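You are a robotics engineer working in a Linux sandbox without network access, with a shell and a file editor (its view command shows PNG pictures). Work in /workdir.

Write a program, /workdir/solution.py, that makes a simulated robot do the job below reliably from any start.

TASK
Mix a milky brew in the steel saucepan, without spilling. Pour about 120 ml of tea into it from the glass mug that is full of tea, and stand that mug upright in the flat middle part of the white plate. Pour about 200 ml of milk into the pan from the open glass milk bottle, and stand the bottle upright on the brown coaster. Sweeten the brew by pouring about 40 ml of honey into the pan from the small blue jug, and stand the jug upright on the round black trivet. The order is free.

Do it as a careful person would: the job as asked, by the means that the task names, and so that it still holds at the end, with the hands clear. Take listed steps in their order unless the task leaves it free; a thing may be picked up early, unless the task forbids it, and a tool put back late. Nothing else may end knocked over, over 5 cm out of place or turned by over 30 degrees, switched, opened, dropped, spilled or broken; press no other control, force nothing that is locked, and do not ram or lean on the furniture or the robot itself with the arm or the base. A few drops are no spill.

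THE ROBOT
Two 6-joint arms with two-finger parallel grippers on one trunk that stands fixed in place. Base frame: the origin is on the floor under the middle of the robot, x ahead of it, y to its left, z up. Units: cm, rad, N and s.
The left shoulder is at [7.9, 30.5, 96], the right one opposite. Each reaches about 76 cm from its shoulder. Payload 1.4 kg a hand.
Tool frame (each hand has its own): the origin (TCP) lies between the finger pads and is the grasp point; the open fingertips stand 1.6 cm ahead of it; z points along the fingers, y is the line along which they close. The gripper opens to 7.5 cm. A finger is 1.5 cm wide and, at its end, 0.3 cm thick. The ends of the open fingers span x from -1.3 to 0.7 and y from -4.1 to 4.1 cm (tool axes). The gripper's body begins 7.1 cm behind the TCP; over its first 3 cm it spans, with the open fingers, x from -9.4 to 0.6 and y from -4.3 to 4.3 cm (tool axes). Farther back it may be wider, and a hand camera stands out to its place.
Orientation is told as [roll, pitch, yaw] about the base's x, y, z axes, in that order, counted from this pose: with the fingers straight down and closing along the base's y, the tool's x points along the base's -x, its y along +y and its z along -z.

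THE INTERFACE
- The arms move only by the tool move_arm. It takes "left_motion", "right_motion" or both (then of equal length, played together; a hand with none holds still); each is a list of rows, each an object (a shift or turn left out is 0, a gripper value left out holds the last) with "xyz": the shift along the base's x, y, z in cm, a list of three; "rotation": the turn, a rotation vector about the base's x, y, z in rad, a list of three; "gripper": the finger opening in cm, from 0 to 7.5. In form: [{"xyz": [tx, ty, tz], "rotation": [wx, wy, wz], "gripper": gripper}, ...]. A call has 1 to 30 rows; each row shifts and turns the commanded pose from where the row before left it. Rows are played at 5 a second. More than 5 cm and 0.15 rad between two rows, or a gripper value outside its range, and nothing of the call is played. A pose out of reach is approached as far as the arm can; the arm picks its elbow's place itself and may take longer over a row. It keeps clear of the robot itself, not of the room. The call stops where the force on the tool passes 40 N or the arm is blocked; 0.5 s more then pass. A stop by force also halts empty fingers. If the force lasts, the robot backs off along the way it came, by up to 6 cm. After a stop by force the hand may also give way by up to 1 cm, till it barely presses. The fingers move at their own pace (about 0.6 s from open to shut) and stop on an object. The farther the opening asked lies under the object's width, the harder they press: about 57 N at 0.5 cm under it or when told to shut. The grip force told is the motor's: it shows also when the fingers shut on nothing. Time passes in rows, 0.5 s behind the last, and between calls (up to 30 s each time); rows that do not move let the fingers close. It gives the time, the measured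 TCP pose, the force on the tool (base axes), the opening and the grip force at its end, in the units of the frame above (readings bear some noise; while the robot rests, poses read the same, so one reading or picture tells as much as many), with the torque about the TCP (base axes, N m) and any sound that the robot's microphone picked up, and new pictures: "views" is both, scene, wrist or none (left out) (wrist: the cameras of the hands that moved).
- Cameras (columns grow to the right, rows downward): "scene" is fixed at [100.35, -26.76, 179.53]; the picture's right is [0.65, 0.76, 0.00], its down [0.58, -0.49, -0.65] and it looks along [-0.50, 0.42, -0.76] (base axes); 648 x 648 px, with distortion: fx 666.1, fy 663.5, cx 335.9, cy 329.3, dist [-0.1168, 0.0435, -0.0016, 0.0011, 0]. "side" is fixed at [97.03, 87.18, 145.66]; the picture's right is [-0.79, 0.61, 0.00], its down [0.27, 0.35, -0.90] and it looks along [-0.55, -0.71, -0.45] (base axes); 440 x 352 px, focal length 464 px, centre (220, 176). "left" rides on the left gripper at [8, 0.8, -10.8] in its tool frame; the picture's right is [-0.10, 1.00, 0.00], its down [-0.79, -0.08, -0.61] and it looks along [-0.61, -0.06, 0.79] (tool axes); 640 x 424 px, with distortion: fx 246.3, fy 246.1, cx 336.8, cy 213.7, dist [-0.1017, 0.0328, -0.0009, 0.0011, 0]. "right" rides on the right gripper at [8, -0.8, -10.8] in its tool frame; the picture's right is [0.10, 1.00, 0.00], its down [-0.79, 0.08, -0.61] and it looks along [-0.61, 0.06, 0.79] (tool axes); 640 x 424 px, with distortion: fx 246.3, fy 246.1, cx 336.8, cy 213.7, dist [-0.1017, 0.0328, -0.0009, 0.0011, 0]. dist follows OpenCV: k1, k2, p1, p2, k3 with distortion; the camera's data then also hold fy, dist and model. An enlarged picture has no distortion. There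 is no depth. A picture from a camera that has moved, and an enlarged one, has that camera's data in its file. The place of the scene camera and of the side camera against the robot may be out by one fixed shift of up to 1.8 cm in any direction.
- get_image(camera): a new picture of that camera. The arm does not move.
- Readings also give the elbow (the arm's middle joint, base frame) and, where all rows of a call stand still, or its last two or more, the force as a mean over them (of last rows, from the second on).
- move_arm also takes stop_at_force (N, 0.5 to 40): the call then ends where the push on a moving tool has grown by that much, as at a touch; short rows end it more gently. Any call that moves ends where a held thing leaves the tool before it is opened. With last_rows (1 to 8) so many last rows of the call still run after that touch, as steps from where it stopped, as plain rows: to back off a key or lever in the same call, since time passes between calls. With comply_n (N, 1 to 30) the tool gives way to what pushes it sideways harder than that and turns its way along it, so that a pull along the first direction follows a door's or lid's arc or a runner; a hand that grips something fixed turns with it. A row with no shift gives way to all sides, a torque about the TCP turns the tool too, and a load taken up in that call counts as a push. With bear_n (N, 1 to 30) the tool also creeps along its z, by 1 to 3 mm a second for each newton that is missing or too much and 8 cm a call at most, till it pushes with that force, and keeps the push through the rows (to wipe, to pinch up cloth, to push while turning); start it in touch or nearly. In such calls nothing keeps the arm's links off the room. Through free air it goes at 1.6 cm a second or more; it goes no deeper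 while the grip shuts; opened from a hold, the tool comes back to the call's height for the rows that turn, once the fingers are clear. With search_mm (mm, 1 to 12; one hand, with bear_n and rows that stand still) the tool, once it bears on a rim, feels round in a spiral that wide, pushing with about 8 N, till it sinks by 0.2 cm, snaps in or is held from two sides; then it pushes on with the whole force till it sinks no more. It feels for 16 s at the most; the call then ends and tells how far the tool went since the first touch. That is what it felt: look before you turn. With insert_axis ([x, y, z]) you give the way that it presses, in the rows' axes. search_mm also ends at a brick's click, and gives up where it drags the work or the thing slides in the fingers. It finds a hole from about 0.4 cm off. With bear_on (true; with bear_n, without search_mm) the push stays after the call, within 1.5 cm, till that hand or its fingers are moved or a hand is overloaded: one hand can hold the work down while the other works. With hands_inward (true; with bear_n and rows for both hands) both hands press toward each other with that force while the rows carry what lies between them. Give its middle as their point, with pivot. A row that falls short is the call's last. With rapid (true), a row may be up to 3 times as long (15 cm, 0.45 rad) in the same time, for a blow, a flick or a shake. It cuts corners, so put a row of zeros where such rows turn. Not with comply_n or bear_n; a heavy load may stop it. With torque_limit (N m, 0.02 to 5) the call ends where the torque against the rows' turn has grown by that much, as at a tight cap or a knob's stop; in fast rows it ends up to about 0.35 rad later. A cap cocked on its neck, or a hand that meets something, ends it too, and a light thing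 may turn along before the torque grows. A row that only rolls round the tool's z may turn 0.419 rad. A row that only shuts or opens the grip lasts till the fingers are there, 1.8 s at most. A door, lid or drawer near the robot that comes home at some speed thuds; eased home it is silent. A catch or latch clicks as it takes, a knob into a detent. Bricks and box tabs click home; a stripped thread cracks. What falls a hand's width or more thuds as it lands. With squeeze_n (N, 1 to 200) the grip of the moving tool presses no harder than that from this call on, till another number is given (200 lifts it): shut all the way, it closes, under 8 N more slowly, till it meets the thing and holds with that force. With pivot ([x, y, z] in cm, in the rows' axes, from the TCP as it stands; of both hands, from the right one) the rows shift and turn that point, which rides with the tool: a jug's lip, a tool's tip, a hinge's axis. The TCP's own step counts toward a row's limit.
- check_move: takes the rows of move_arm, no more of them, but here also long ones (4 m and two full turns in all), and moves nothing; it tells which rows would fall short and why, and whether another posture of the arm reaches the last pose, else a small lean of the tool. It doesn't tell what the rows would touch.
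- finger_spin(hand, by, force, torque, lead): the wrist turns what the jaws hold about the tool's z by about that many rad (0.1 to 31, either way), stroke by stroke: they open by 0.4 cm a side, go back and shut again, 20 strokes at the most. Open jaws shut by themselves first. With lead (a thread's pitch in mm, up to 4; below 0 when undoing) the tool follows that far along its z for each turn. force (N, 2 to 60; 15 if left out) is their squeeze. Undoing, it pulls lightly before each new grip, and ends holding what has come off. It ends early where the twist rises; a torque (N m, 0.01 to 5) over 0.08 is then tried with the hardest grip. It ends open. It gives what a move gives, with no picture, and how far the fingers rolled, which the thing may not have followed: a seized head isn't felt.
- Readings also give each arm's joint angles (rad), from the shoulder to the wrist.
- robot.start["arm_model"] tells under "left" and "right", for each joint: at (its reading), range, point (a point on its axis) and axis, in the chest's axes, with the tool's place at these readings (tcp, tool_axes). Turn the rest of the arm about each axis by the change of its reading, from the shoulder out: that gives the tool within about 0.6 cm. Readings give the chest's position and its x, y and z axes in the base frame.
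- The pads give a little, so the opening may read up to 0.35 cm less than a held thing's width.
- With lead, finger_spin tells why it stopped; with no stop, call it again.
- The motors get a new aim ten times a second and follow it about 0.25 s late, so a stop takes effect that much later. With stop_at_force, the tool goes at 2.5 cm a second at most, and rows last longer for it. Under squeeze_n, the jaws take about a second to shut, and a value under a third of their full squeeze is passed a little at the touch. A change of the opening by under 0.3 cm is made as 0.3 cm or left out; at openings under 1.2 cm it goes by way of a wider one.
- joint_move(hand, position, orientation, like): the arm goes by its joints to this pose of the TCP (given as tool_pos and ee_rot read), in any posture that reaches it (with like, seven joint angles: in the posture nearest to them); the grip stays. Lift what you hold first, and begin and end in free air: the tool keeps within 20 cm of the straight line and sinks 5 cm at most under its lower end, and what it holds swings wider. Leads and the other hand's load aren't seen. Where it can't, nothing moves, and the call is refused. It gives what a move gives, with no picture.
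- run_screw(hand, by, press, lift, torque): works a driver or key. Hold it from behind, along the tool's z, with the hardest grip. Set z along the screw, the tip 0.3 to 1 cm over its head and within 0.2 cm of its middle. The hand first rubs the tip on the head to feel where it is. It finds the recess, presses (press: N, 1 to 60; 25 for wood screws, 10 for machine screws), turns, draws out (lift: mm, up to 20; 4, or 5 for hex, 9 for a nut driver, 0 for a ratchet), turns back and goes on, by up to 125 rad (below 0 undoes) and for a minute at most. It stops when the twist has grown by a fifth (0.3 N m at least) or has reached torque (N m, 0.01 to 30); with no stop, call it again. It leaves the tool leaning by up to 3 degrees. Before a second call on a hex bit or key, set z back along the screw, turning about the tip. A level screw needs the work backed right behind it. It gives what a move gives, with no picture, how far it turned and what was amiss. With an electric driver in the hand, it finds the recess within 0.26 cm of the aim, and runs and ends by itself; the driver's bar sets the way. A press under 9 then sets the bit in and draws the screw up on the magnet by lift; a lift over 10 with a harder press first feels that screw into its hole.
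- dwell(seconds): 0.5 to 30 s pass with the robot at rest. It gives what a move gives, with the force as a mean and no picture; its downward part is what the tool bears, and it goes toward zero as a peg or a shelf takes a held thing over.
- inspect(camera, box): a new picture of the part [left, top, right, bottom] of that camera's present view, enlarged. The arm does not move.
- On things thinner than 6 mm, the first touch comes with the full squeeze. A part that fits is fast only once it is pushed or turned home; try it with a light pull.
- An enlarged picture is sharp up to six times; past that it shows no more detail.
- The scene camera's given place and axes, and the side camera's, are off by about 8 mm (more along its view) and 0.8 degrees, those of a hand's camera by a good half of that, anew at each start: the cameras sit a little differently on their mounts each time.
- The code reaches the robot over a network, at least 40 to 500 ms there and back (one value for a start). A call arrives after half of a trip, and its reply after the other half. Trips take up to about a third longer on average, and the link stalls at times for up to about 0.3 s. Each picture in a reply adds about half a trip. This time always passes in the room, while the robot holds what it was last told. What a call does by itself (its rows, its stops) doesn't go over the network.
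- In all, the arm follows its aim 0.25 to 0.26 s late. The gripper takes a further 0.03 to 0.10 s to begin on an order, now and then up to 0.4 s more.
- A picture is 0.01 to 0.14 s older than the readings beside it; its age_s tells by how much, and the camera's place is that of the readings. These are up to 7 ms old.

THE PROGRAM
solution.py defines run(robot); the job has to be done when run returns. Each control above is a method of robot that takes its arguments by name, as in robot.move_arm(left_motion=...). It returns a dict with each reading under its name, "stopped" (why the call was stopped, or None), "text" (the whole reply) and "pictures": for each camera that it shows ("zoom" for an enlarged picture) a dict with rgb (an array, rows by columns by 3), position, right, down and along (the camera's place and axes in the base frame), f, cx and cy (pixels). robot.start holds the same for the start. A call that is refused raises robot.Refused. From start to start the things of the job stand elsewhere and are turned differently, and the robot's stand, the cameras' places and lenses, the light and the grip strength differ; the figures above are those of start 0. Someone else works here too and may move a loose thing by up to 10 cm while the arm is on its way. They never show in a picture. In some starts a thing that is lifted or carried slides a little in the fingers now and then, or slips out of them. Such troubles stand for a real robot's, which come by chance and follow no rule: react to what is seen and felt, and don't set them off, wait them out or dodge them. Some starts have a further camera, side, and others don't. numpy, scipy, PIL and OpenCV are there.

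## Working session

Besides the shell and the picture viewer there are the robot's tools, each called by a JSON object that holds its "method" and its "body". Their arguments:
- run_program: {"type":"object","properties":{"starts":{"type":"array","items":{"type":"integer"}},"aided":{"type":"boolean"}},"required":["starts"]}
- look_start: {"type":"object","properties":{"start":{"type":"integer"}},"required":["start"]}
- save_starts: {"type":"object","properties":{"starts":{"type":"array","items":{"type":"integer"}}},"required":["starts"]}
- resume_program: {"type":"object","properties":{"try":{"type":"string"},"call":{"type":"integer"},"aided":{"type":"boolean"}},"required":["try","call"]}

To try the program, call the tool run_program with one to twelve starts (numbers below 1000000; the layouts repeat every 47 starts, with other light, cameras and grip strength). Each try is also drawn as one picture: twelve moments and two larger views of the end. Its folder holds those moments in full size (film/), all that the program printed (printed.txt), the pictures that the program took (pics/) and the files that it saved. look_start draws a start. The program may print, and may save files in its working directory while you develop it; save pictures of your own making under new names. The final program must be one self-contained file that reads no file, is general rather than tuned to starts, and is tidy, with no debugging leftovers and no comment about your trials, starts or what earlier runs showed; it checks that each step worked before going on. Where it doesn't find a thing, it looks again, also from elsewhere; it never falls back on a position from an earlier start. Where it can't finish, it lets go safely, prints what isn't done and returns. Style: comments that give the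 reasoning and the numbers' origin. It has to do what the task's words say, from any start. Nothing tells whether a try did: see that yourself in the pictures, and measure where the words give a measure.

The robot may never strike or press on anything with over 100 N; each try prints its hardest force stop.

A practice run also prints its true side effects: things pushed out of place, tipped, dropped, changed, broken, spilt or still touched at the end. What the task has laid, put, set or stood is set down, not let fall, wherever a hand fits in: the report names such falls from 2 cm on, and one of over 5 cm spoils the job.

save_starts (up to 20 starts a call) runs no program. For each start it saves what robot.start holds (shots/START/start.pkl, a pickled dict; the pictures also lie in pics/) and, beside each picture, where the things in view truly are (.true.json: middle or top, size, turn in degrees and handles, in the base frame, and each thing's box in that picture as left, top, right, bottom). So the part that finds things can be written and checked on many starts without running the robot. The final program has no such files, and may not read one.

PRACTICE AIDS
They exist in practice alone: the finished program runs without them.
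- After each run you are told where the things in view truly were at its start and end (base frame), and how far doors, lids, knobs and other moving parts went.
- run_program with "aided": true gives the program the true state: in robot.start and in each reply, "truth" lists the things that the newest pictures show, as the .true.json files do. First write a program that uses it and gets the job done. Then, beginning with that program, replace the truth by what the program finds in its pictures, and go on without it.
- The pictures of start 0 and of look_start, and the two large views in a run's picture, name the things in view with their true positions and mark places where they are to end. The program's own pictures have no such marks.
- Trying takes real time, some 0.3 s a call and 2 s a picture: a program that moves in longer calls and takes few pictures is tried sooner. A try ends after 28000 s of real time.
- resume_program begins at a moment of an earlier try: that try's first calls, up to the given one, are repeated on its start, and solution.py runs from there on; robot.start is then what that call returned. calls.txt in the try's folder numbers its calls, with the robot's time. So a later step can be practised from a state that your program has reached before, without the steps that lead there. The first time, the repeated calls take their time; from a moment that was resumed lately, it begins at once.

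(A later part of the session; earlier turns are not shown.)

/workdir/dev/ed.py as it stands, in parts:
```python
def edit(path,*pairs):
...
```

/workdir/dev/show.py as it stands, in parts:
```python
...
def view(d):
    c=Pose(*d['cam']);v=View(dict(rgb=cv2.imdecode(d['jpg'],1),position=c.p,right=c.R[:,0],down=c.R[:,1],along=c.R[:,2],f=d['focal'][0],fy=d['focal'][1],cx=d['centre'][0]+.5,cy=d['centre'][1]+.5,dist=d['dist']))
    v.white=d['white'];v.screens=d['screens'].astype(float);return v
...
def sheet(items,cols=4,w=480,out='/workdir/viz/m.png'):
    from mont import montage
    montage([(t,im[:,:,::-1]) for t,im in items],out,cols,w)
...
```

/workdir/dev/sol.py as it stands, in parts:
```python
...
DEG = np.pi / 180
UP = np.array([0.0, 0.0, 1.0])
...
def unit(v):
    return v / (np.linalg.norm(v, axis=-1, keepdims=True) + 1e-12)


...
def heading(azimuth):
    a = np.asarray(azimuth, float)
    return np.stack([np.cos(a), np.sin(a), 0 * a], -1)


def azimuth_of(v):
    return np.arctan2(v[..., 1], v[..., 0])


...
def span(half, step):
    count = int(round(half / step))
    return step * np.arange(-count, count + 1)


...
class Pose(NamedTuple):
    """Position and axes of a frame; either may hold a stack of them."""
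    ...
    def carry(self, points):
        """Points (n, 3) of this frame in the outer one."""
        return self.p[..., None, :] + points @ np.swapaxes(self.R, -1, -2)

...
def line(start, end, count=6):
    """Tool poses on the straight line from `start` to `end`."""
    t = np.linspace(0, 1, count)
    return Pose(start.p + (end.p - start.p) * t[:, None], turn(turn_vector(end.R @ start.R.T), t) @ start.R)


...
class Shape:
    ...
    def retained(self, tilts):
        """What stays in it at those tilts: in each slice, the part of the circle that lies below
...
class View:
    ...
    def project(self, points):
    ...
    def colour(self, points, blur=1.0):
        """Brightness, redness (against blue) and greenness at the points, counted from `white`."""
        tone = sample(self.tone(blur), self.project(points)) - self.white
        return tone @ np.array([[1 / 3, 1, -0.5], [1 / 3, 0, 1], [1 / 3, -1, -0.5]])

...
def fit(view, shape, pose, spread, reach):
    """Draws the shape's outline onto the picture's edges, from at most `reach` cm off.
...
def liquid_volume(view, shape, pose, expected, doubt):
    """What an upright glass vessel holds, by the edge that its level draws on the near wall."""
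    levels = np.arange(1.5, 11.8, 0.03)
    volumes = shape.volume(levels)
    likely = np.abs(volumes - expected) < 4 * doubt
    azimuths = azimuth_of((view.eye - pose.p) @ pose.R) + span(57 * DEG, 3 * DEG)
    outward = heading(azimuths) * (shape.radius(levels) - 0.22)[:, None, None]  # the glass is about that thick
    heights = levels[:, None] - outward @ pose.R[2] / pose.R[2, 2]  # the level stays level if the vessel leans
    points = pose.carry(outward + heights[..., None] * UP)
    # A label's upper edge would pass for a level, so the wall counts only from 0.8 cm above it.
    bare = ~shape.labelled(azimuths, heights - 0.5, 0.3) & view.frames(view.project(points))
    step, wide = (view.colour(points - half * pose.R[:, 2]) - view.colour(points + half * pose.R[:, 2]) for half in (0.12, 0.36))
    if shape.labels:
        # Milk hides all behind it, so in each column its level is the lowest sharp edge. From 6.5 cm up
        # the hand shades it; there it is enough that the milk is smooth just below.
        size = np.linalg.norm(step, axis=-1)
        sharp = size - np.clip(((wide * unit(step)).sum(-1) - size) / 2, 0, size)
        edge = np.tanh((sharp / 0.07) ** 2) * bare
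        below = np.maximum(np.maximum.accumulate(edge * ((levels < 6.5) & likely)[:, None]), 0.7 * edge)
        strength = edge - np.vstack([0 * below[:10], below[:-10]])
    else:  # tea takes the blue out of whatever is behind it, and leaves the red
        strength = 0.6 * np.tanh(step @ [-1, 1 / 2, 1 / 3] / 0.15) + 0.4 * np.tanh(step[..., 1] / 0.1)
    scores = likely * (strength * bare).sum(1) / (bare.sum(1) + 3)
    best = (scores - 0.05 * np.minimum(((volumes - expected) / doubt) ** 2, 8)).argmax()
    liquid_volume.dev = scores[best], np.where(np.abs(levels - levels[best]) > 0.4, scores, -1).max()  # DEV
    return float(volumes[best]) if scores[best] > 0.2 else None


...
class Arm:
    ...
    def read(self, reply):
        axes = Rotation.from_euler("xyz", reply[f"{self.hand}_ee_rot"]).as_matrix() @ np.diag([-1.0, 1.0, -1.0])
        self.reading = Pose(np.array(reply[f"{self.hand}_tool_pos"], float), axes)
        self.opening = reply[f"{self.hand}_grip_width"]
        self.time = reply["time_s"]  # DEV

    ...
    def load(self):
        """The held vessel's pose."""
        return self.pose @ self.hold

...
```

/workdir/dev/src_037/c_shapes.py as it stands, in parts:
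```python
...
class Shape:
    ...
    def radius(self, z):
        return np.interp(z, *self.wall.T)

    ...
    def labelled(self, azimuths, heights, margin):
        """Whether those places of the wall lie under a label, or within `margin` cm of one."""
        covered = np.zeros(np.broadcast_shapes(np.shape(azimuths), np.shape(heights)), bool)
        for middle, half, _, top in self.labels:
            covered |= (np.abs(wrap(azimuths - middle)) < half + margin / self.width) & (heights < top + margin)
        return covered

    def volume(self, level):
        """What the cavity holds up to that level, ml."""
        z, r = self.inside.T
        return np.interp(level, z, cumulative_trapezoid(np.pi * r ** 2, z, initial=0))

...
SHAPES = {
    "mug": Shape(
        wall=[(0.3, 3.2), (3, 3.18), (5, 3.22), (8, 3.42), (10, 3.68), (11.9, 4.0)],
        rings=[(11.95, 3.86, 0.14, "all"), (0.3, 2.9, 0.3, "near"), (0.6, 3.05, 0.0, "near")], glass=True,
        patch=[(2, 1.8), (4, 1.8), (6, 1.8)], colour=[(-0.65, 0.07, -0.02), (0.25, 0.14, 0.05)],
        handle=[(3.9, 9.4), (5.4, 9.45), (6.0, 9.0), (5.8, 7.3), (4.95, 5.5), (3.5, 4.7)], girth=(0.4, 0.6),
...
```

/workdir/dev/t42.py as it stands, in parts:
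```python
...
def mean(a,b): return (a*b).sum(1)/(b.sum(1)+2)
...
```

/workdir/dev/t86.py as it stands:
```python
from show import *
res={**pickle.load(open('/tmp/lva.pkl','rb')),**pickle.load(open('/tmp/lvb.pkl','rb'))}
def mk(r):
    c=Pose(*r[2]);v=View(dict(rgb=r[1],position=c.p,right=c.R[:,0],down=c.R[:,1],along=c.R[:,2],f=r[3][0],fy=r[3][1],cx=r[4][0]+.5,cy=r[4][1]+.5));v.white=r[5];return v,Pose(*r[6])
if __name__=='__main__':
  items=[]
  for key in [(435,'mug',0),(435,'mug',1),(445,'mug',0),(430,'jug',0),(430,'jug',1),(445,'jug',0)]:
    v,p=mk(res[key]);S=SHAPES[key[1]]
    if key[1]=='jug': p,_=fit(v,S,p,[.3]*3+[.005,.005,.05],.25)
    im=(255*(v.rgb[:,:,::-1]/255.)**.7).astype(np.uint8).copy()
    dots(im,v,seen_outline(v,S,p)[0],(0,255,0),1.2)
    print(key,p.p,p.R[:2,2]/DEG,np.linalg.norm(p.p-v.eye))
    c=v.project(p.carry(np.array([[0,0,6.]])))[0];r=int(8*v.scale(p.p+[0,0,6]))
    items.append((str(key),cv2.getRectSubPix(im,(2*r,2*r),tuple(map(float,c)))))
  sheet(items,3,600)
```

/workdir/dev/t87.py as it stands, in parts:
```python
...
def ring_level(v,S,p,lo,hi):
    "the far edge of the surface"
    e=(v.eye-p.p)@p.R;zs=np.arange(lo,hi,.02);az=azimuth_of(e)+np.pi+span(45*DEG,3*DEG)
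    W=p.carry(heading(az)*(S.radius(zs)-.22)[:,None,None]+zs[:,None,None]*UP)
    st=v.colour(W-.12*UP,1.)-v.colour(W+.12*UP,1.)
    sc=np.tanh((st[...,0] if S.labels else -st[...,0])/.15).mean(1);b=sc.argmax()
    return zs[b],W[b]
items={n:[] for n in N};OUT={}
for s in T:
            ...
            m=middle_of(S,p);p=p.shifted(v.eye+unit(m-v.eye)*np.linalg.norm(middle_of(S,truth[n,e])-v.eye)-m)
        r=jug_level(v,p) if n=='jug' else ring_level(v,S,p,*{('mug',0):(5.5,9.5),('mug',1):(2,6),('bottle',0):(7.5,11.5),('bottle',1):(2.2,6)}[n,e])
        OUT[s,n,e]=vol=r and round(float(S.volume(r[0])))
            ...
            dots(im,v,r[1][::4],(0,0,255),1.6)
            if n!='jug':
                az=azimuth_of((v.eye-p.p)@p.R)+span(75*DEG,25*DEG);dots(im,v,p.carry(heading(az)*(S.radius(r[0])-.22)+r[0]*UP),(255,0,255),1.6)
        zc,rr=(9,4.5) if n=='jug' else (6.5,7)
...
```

View /workdir/viz/lv_bottle.png

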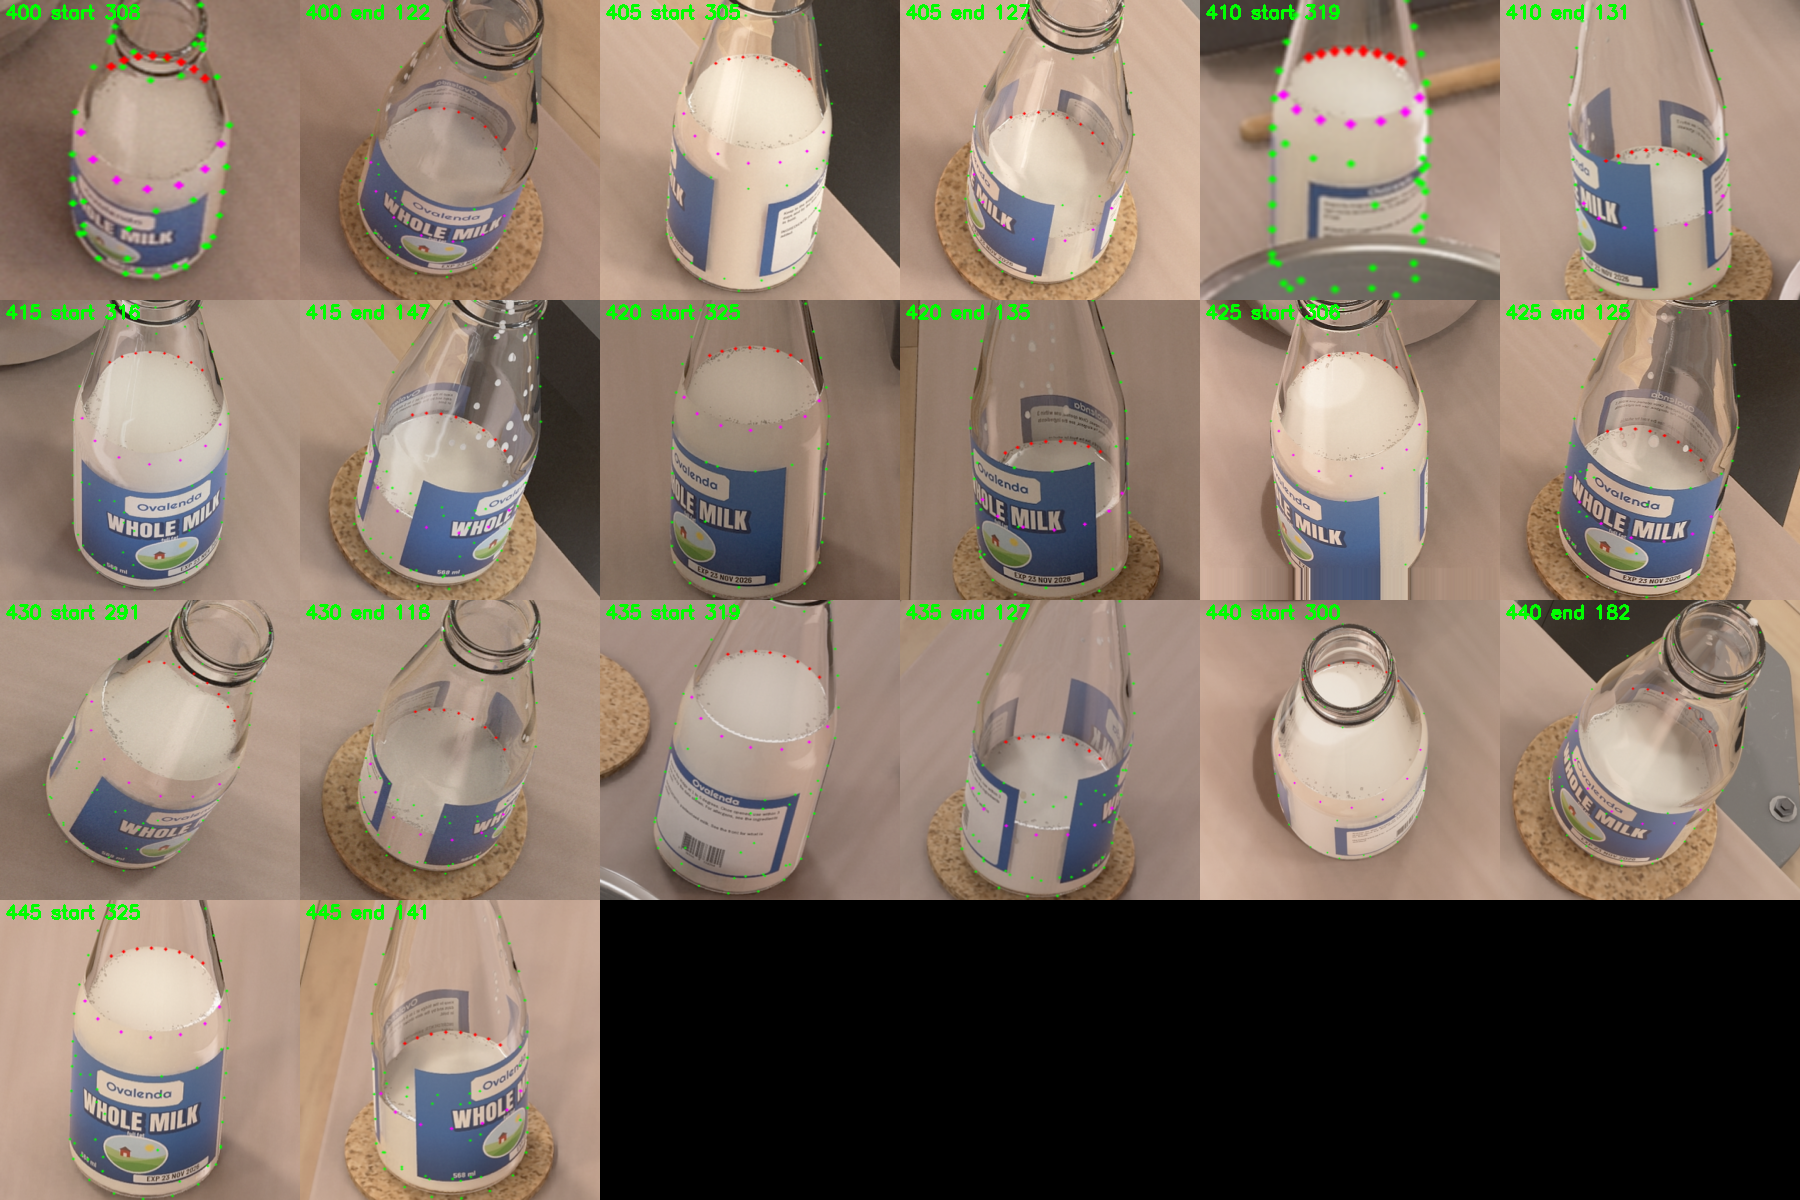

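```bash
cd /workdir/dev; grep -n "bottle" ../src/c_shapes.py; grep -n "def volume" -B2 -A10 ../src/c_shapes.py; grep -n "inside" ../src/c_shapes.py; python3 - <<'EOF'
s=open('t87.py').read()
s=s.replace('items={n:[]','''def whole_ring(v,S,p,lo,hi):
    e=(v.eye-p.p)@p.R;zs=np.arange(lo,hi,.02);a0=azimuth_of(e);best=(-9,)
    far,near=a0+np.pi+span(45*DEG,3*DEG),a0+span(66*DEG,2*DEG)
    for t in np.arange(.15,.6,.025):
        W,U=(p.carry(heading(az)*(S.radius(zs)-t)[:,None,None]+zs[:,None,None]*UP) for az in(far,near))
        f=np.tanh((v.colour(W-.08*UP,1.)-v.colour(W+.08*UP,1.))[...,0]/.15).mean(1)
        bare=~S.labelled(near,zs[:,None]+0*near-.3,.4)
        g=(np.tanh(np.linalg.norm(v.colour(U+.08*UP,1.)-v.colour(U-.08*UP,1.),axis=-1)/.06)*bare).sum(1)/(bare.sum(1)+5)
        sc=f+g-(t-.35)**2*2;b=sc.argmax()
        if sc[b]>best[0]: best=(sc[b],zs[b],t,np.vstack([W[b],U[b]]))
    print(s,round(best[1],2),round(best[2],2),end=' | ');return best[1],best[3]
items={n:[]''')
s=s.replace("else ring_level(v,S,p,","else (whole_ring if n=='bottle' else ring_level)(v,S,p,").replace("(2.2,6)}","(2.2,5.3)}").replace("if n!='jug':\n                az","if n=='mug':\n                az")
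open('t88.py','w').write(s)
EOF
python3 t88.py
```

```text
179:    "bottle": Shape(
247:# Mug and bottle pour to the side of the fingers: the wrist rolls, which costs no reach, and the
263:    # The bottle would slide and swing in a grip on its tapering shoulder, so it is held by its body, at
265:    "bottle": Job("milk", 200, "coaster", 0.6, 0.0, 3.8, 0.0101, 337, 39, 94, 2.5, (
145-        return covered
146-
147:    def volume(self, level):
148-        """What the cavity holds up to that level, ml."""
149-        z, r = self.inside.T
150-        return np.interp(level, z, cumulative_trapezoid(np.pi * r ** 2, z, initial=0))
151-
152-    def retained(self, tilts):
153-        """What stays in it at those tilts: in each slice, the part of the circle that lies below
154-        the highest point that the liquid has to pass on its way out."""
155-        (z, r), tilts = self.inside.T, np.asarray(tilts)[..., None]
156-        floor = z * np.cos(tilts) - r * np.sin(tilts)
157-        weir = np.maximum.accumulate(floor[..., ::-1], -1)[..., ::-1]
21:    inside: (z, radius) up the cavity.
27:                 handle=None, girth=None, spout=None, labels=(), inside=None):
32:        self.inside = None if inside is None else spline(inside, 60)
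129:        """Points just inside the borders of the two paper labels, and their fellows just outside."""
149:        z, r = self.inside.T
155:        (z, r), tilts = self.inside.T, np.asarray(tilts)[..., None]
163:        z, r = self.inside[-1]
171:# Sizes and colours as they measure in the cameras' pictures; the cavities lie a wall's thickness inside.
178:        inside=[(0.6, 2.9), (3, 2.92), (5, 2.96), (8, 3.16), (10, 3.42), (12.1, 3.75)]),
184:        inside=[(0.6, 3.0), (1.2, 3.35), (8, 3.35), (10.1, 3.13), (13.2, 2.37), (16.3, 1.6), (18.8, 1.5)]),
190:        inside=[(0.5, 2.5), (1.5, 2.97), (3.4, 3.42), (5.5, 3.1), (7.75, 2.66), (10, 2.78)]),
400 7.5 0.3 | 400 4.8 0.57 | 405 9.92 0.48 | 405 4.5 0.35 | 410 9.92 0.37 | 410 4.44 0.37 | 415 10.08 0.45 | 415 5.18 0.52 | 420 10.16 0.4 | 420 4.52 0.15 | 425 9.86 0.5 | 425 4.24 0.22 | 430 10.4 0.22 | 430 4.4 0.4 | 435 10.0 0.37 | 435 4.58 0.52 | 440 9.7 0.32 | 440 4.8 0.5 | 445 10.14 0.35 | 445 4.68 0.22 | mug [(400, 205, 78, 127), (405, 205, None, None), (410, 204, 92, 112), (415, None, None, None), (420, 202, 83, 119), (425, 210, None, None), (430, 204, 81, 123), (435, 205, 96, 109), (440, 203, 83, 120), (445, 205, 90, 115)]
bottle [(400, 241, 146, 95), (405, 324, 136, 188), (410, 324, 134, 190), (415, 329, 160, 169), (420, 331, 136, 195), (425, 322, 127, 195), (430, 339, 132, 207), (435, 326, 139, 187), (440, 317, 146, 171), (445, 331, 142, 189)]
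jug [(400, 98, None, None), (405, None, None, None), (410, None, None, None), (415, None, None, None), (420, None, 67, None), (425, None, None, None), (430, 98, 66, 32), (435, 103, 62, 41), (440, 102, 61, 41), (445, 103, 62, 41)]
```

View /workdir/viz/lv_bottle.png

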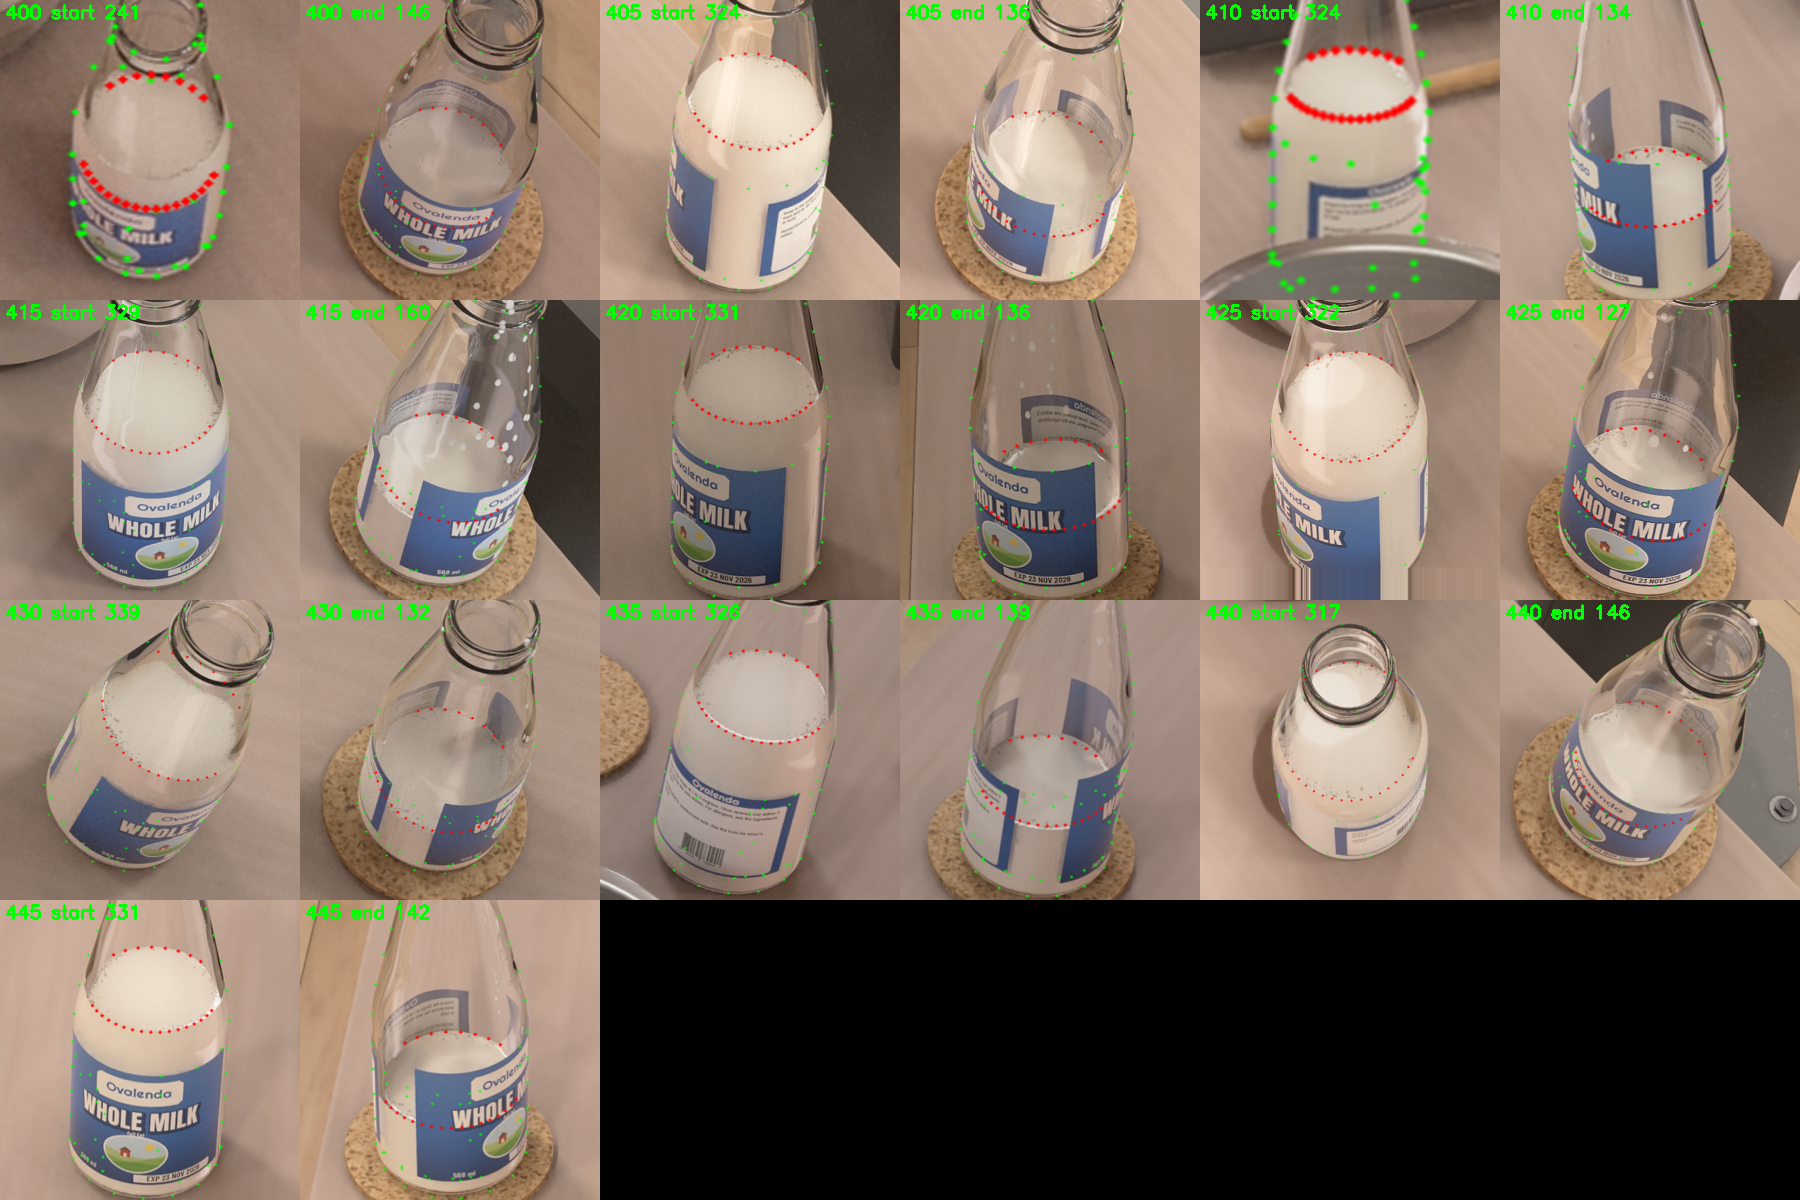

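```bash
cd /workdir/dev; sed -n 171,192p ../src/c_shapes.py; sed -n 225,270p ../src/c_shapes.py; cat > t89.py <<'EOF'
from show import *
S=SHAPES['bottle']
for z in(1,2,4.5,6,8,9,10,11): print(z,round(float(S.radius(z)),2),round(float(np.interp(z,*S.inside.T)),2),round(float(S.volume(z))))
import re
a=[];b=[]
for f in sorted(glob.glob('/workdir/runs/03[3-6]_*/out.txt')):
    g=[l.split() for l in open(f) if l.startswith('gauge bottle')]
    if len(g)>1 and g[0][3]!='None' and g[-1][3]!='None': a.append(int(g[0][3]));b.append(int(g[-1][3]))
print(len(a),np.mean(a),np.std(a),np.mean(b),np.std(b));print(a);print(b)
EOF
python3 t89.py
```

```text
# Sizes and colours as they measure in the cameras' pictures; the cavities lie a wall's thickness inside.
SHAPES = {
    "mug": Shape(
        wall=[(0.3, 3.2), (3, 3.18), (5, 3.22), (8, 3.42), (10, 3.68), (11.9, 4.0)],
        rings=[(11.95, 3.86, 0.14, "all"), (0.3, 2.9, 0.3, "near"), (0.6, 3.05, 0.0, "near")], glass=True,
        patch=[(2, 1.8), (4, 1.8), (6, 1.8)], colour=[(-0.65, 0.07, -0.02), (0.25, 0.14, 0.05)],
        handle=[(3.9, 9.4), (5.4, 9.45), (6.0, 9.0), (5.8, 7.3), (4.95, 5.5), (3.5, 4.7)], girth=(0.4, 0.6),
        inside=[(0.6, 2.9), (3, 2.92), (5, 2.96), (8, 3.16), (10, 3.42), (12.1, 3.75)]),
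    "bottle": Shape(
        wall=[(0.8, 3.6), (8, 3.6), (10.1, 3.38), (13.2, 2.62), (16.3, 1.88), (18.6, 1.85)],
        rings=[(18.6, 1.65, 0.2, "all"), (17.1, 1.9, 0.12, "near"), (0.7, 2.9, 0.7, "near")],
        labels=[(0.0, 75 * DEG, 1.22, 8.0), (np.pi, 63 * DEG, 1.53, 6.91), (np.pi, 55 * DEG, 1.68, 6.33)],
        glass=True, patch=[(9.0, 1.2), (9.7, 2.0)], colour=[(0.42, -0.15, 0.04), (0.2, 0.09, 0.04)],
        inside=[(0.6, 3.0), (1.2, 3.35), (8, 3.35), (10.1, 3.13), (13.2, 2.37), (16.3, 1.6), (18.8, 1.5)]),
    "jug": Shape(
        wall=[(0.4, 2.8), (1.5, 3.3), (3.4, 3.75), (5.5, 3.42), (7.75, 2.98), (9.7, 3.08)],
        rings=[(9.8, 2.92, 0.17, "all"), (0.4, 2.35, 0.4, "near")], spout=(0.85, 0.42),
        patch=[(1.5, 2.2), (3, 2.8), (5, 2.2)], colour=[(-0.55, -0.62, -0.08), (0.45, 0.17, 0.06)],
        handle=[(3.3, 8.25), (4.6, 8.7), (6.2, 8.1), (7.08, 6.4), (6.5, 4.5), (5.2, 3.1), (4, 2.6)], girth=(0.43, 0.62),
        inside=[(0.5, 2.5), (1.5, 2.97), (3.4, 3.42), (5.5, 3.1), (7.75, 2.66), (10, 2.78)]),
    "pan": Shape(
        wall=[(1.0, 8.2), (2, 8.5), (4, 8.65), (8.2, 8.8)], rings=[(8.6, 9.33, 0.07, "all"), (8.3, 9.0, -0.3, "all")],
        lack = np.interp(opening, openings, shorts) - tool.p @ back, np.interp(opening, openings, heights) - tool.p[2]
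        return tool.shifted(np.maximum(lack, 0) @ [back, UP]).inverse()


class Job(NamedTuple):
    liquid: str
    millilitres: float
    mat: str
    seat: float      # height at which the vessel stands on its mat
    leeway: float    # how far from the mat's middle it may be put
    empty: float     # the vessel's own weight, N
    density: float   # N per ml
    usual: float     # about how much it holds at first, ml
    dry: float       # up to this tilt nothing runs out of it, degrees
    steepest: float  # the largest tilt that the pour may need, degrees
    throw: float     # how far the stream may have arced beyond the lip when it passes the pan's rim
    grips: tuple

    def weight(self, volume=None):
        return self.empty + self.density * (self.usual if volume is None else volume)


# Mug and bottle pour to the side of the fingers: the wrist rolls, which costs no reach, and the
# weight bears on the pads instead of twisting between them.
SIDEWAYS = (90, -90, 72, -72, 58, -58)
JOBS = {
    # The jug's handle is in the way of such a grip. It is taken from above with its spout toward the
    # hand's camera, which then looks into it, and pours by raising the fingers. So steep a hand
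    # doesn't reach far, so the jug is taken anew by a flat grip on its neck for the trivet.
    "jug": Job("honey", 40, "trivet", 1.8, 3.2, 2.2, 0.0139, 108, 50, 86, 0.5, (
        Grip(8.9, 0.85, (80, 74), (0, 12, -12), ((1.0, 5.5), (7.0, 2.0)), (180,), 6.1, amiss=(6.17, 7.0, 0.0, 0.45)),
        Grip(8.5, 0.0, (70, 55), (0, 30, -30, 180, 150, -150), ((2.5, 6.0),)),
        Grip(8.4, 0.5, (10, 18, 26), (0, 25, -25, 180, 160, -160), ((9.0, 3.0), (7.0, 6.0), (3.0, 7.0))))),
    # The mug's rim is wider than the hand opens, so the hand passes under it, with the handle between
    # the fingers or away from them. It stops short of the axis, or the handle would meet the palm.
    "mug": Job("tea", 120, "plate", 0.8, 0.0, 2.2, 0.0098, 205, 39, 80, 2.5, (
        Grip(6.0, 0.5, (26, 30), (180, 170, -170, 160, -160, 0, 20, -20, 40, -40), ((8.5, 2.0), (7.5, 0.5)), SIDEWAYS,
             6.9, 6.75, (6.0, 6.9, 0.25, 0.3), tells=((6.45, 1.5, 0), (7.05, 0.5, 0), (7.5, -0.3, 0))),)),
    # The bottle would slide and swing in a grip on its tapering shoulder, so it is held by its body, at
    # its centre of gravity. That is within 0.3 cm of the hand's opening: the fingers come down over the taper.
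    "bottle": Job("milk", 200, "coaster", 0.6, 0.0, 3.8, 0.0101, 337, 39, 94, 2.5, (
        Grip(7.0, 0.6, (24, 26), tuple(range(-170, 181, 10)), ((9.0, 3.0), (7.5, 1.0)), SIDEWAYS,
             6.9, 6.5, drop=3.8, tells=((5.0, -9, 13.7), (6.45, -9, 10.7), (6.7, -9, 9.2), (6.8, -9, 0))),)),
}


1 3.6 3.27 13
2 3.6 3.35 48
4.5 3.6 3.35 136
6 3.6 3.35 189
8 3.6 3.35 259
9 3.53 3.28 294
10 3.39 3.14 326
11 3.2 2.96 356
34 340.6470588235294 4.6074259302154985 138.52941176470588 9.586250245618789
[338, 340, 342, 355, 340, 339, 337, 336, 336, 342, 344, 343, 344, 346, 338, 333, 333, 341, 336, 337, 345, 341, 342, 336, 343, 348, 338, 341, 338, 350, 336, 340, 342, 342]
[128, 139, 148, 158, 136, 125, 127, 127, 136, 141, 136, 143, 144, 146, 134, 134, 124, 143, 133, 153, 140, 149, 139, 129, 109, 149, 140, 141, 144, 151, 141, 136, 141, 146]
```

View /workdir/viz/lv_mug.png

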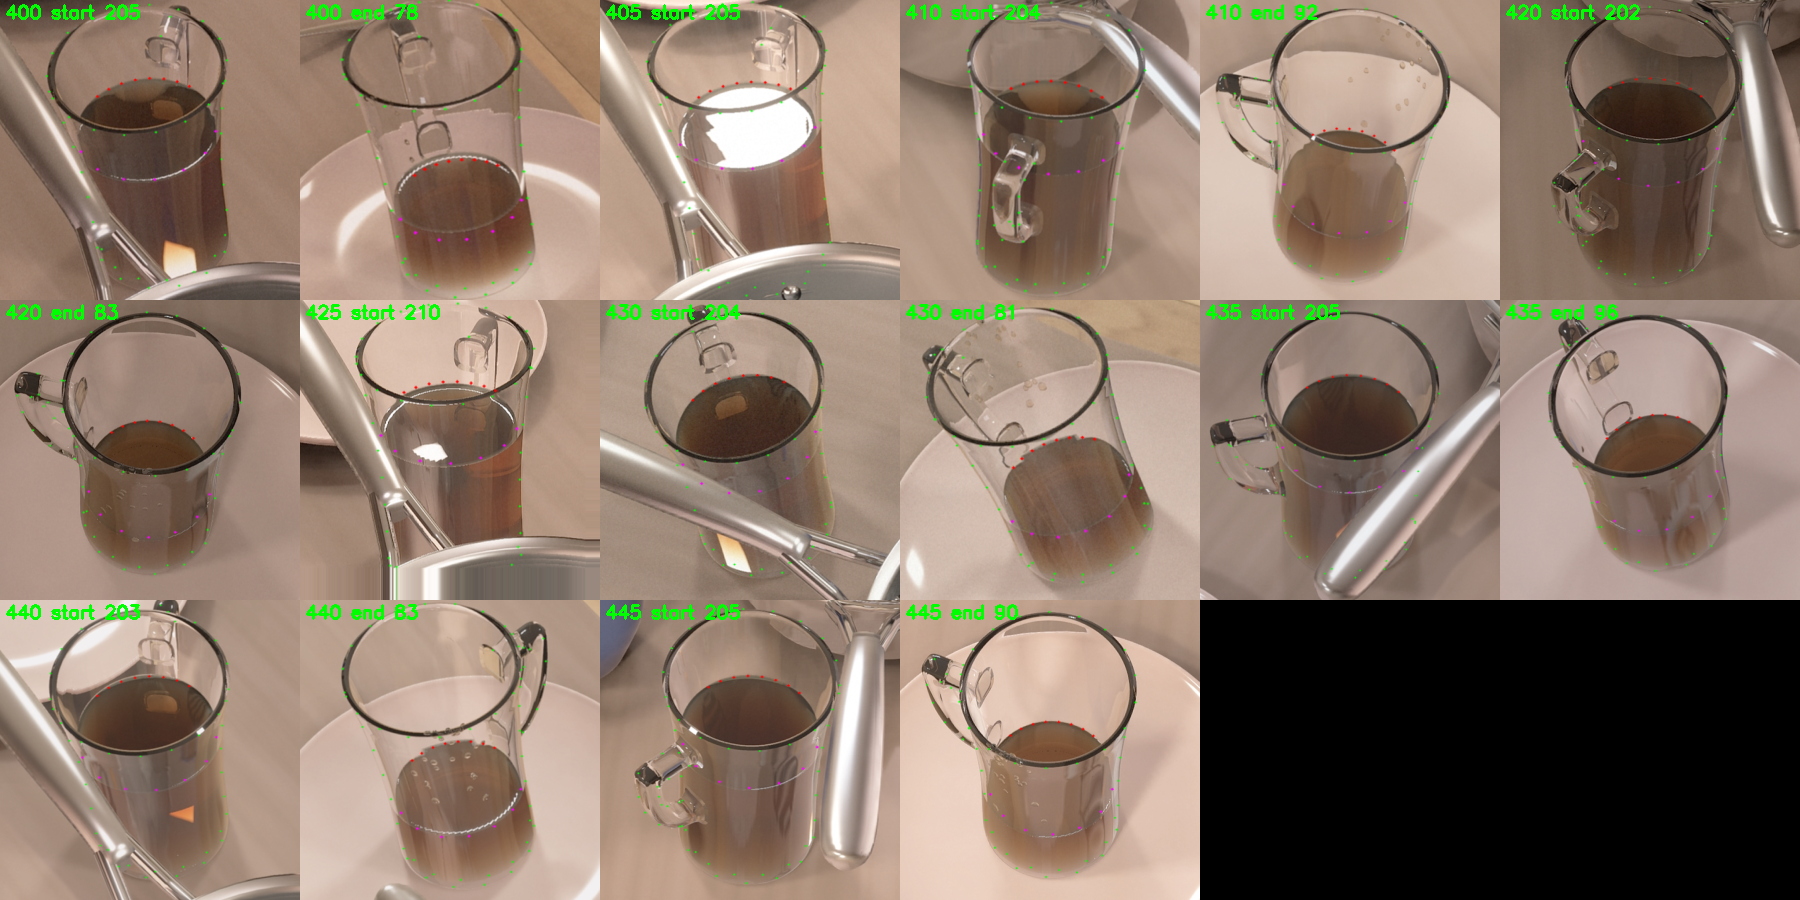

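```bash
cd /workdir/dev; cat > t90.py <<'EOF'
from t86 import *
items=[]
for key in [(410,'bottle',1),(435,'bottle',1),(445,'bottle',1),(420,'bottle',1),(405,'bottle',1),(425,'bottle',1)]:
    v,p=mk(res[key]);S=SHAPES['bottle']
    p,_=fit(v,S,p,[.3]*3+[.005,.005,.05],.2)
    along=unit(p.p+5*UP-v.eye);side=unit(np.cross(along,UP))
    # resample: columns = offset across, rows = height on the axis plane
    xs=np.arange(-4.2,4.2,.0125);zs=np.arange(11.5,2.5,-.0125*1.3)
    P=p.p+zs[:,None,None]*p.R[:,2]+xs[None,:,None]*side
    px=v.project(P).astype(np.float32)
    im=cv2.remap(v.rgb[:,:,::-1].copy(),px[...,0],px[...,1],cv2.INTER_CUBIC)
    for r,c in((3.2,(0,0,255)),(3.35,(0,200,0)),(3.6,(255,0,0))):
        for sg in(-1,1):
            x=int(round((sg*r+4.2)/.0125))
            for y in range(0,len(zs),40): cv2.line(im,(x,y),(x,y+8),c,1)
    items.append((str(key[0]),im))
sheet(items,3,660)
EOF
python3 t90.py
```

```text
(no output)
```

View /workdir/viz/m.png

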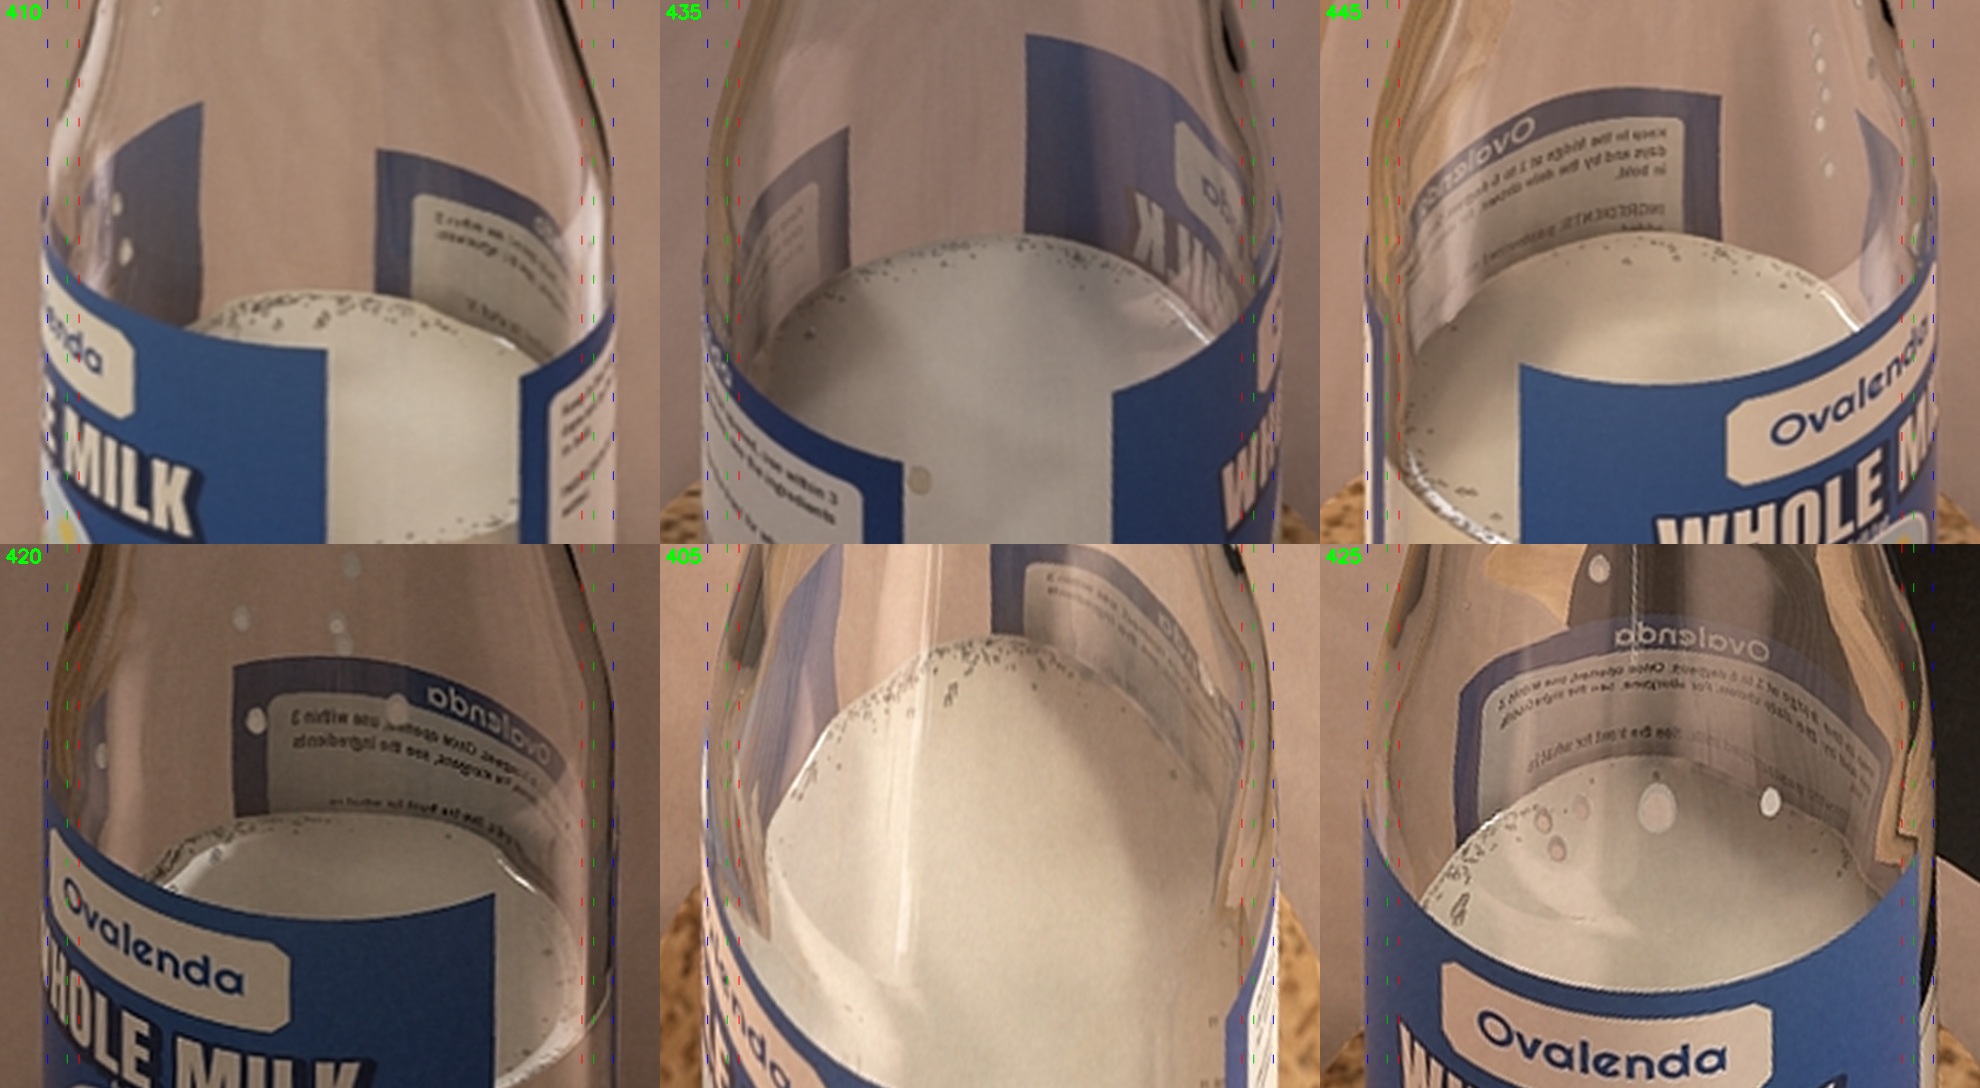

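```bash
cd /workdir/dev; cat > t91.py <<'EOF'
from show import *
S=SHAPES['bottle'];tilts=np.arange(110,30,-.5)*DEG;st=S.retained(tilts)
print('level->vol,tilt',[(z,round(float(S.volume(z))),round(float(np.interp(S.volume(z),st,tilts)/DEG),1)) for z in(3.3,3.7,4.57,6.5,10.03,10.48)])
k=float(sys.argv[1]);A=[];B=[]
for f in sorted(glob.glob('/workdir/runs/036_*/log.pkl')):
    L,V=pickle.load(open(f,'rb'));g=[d for d in V if d['tag']=='gauge' and d['name']=='bottle']
    tops=[float(l.split()[2]) for l in open(f[:-7]+'out.txt') if l.startswith('top bottle')]
    vs=[liquid_volume(view(d),S,Pose(*d['pose']),d['expected']*k,d['doubt']*k) for d in g]
    if len(vs)==len(tops)+1 and None not in vs and tops:
        b=[round(t-np.interp(v,st,tilts)/DEG,1) for t,v in zip(tops,vs[1:])];A.append(b[0]);B.append(vs[0])
        print(f[19:28],[round(v) for v in vs],tops,np.array(b))
print(np.mean(A),np.std(A),np.mean(B))
EOF
python3 t91.py 1; PYTHONPATH=. python3 - <<'EOF'
from ed import edit
edit('c_shapes.py',
("inside=[(0.6, 3.0), (1.2, 3.35), (8, 3.35), (10.1, 3.13), (13.2, 2.37), (16.3, 1.6), (18.8, 1.5)]),",
 "inside=[(0.6, 2.9), (1.2, 3.23), (8, 3.23), (10.1, 3.01), (13.2, 2.27), (16.3, 1.55), (18.8, 1.5)]),"),
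("0.6, 0.0, 3.8, 0.0101, 337, 39, 94, 2.5, (","0.6, 0.0, 4.1, 0.0101, 304, 39, 94, 2.5, ("))
edit('d_x.py',
("""    volumes = shape.volume(levels)
""","""    # Measured against the fixed cameras, this close view stretches the bottle's levels by 7 % about its own height.
    volumes = shape.volume(levels - 0.07 * (levels - 4.5) * bool(shape.labels))
"""),
("""  # the glass is about that thick
""","""  # the edge shows about that deep
"""))
EOF
cat ../src/[a-g]_*.py > sol.py; python3 t91.py .9; grep -n "steepest\|\.usual\|16 ml" ../src/*.py
```

```text
level->vol,tilt [(3.3, 93, 89.7), (3.7, 108, 88.9), (4.57, 138, 87.0), (6.5, 206, 83.2), (10.03, 327, 76.2), (10.48, 341, 75.2)]
tart118/l [336, 215, 129] [86.6, 91.1] [3.9 3.5]
tart120/l [342, 266, 109] [86.2, 93.1] [6.4 4.3]
tart121/l [348, 203, 149] [85.9, 89.1] [2.6 2.7]
tart122/l [338, 226, 140] [86.5, 91.4] [4.4 4.5]
tart123/l [341, 229, 141] [86.4, 91.4] [4.5 4.5]
tart152/l [338, 214, 144] [86.5, 90.8] [3.7 4.1]
tart32/lo [336, 258, 141] [86.6, 93.5] [6.3 6.6]
tart38/lo [340, 226, 136] [86.4, 91.3] [4.3 4.1]
tart40/lo [342, 216, 141] [86.3, 90.4] [3.7 3.5]
tart98/lo [342, 234, 146] [86.3, 91.4] [4.7 4.8]
4.45 1.1029505881951376 340.39311165781595
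level->vol,tilt [(3.3, 87, 89.5), (3.7, 100, 88.6), (4.57, 128, 86.8), (6.5, 192, 83.1), (10.03, 304, 76.3), (10.48, 317, 75.4)]
tart118/l [301, 195, 121] [86.6, 91.1] [3.6 3.8]
tart120/l [307, 239, 103] [86.2, 93.1] [5.8 4.7]
tart121/l [312, 185, 138] [85.9, 89.1] [2.4 2.8]
tart122/l [302, 204, 130] [86.5, 91.4] [4.1 4.6]
tart123/l [305, 207, 128] [86.4, 91.4] [4.1 4.5]
tart152/l [302, 194, 134] [86.5, 90.8] [3.5 4.3]
tart32/lo [301, 232, 131] [86.6, 93.5] [5.8 6.8]
tart38/lo [304, 204, 125] [86.4, 91.3] [4.  4.3]
tart40/lo [306, 196, 128] [86.3, 90.4] [3.4 3.5]
tart98/lo [306, 211, 135] [86.3, 91.4] [4.3 5. ]
4.1 0.9909591313469996 304.68405243657054
../src/c_shapes.py:239:    steepest: float  # the largest tilt that the pour may need, degrees
../src/c_shapes.py:244:        return self.empty + self.density * (self.usual if volume is None else volume)
../src/e_plan.py:279:        tilts = np.r_[np.linspace(first, job.dry, 4)[:-1], np.linspace(job.dry, job.steepest, 6)] * DEG
../src/g_cook.py:248:        amount = self.full.get(name, JOBS[name].usual) - self.left[name]
../src/g_cook.py:287:        the hand's true tilt is some degrees off, and a degree is 7 ml of tea or 16 ml of milk. So while
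../src/g_cook.py:294:        held, bias = self.left.get(name, job.usual), usual
../src/g_cook.py:296:        self.left[name] = self.gauge(arm, held, 0.25 * job.millilitres if name in self.full else 0.05 * job.usual) or held
../src/g_cook.py:341:            self.tip(arm, pour, [tilt] * 2, job.usual)
../src/g_cook.py:343:        self.left[name] = job.usual - np.clip(job.millilitres - 4.8 * lack / DEG, 0, job.usual)
```

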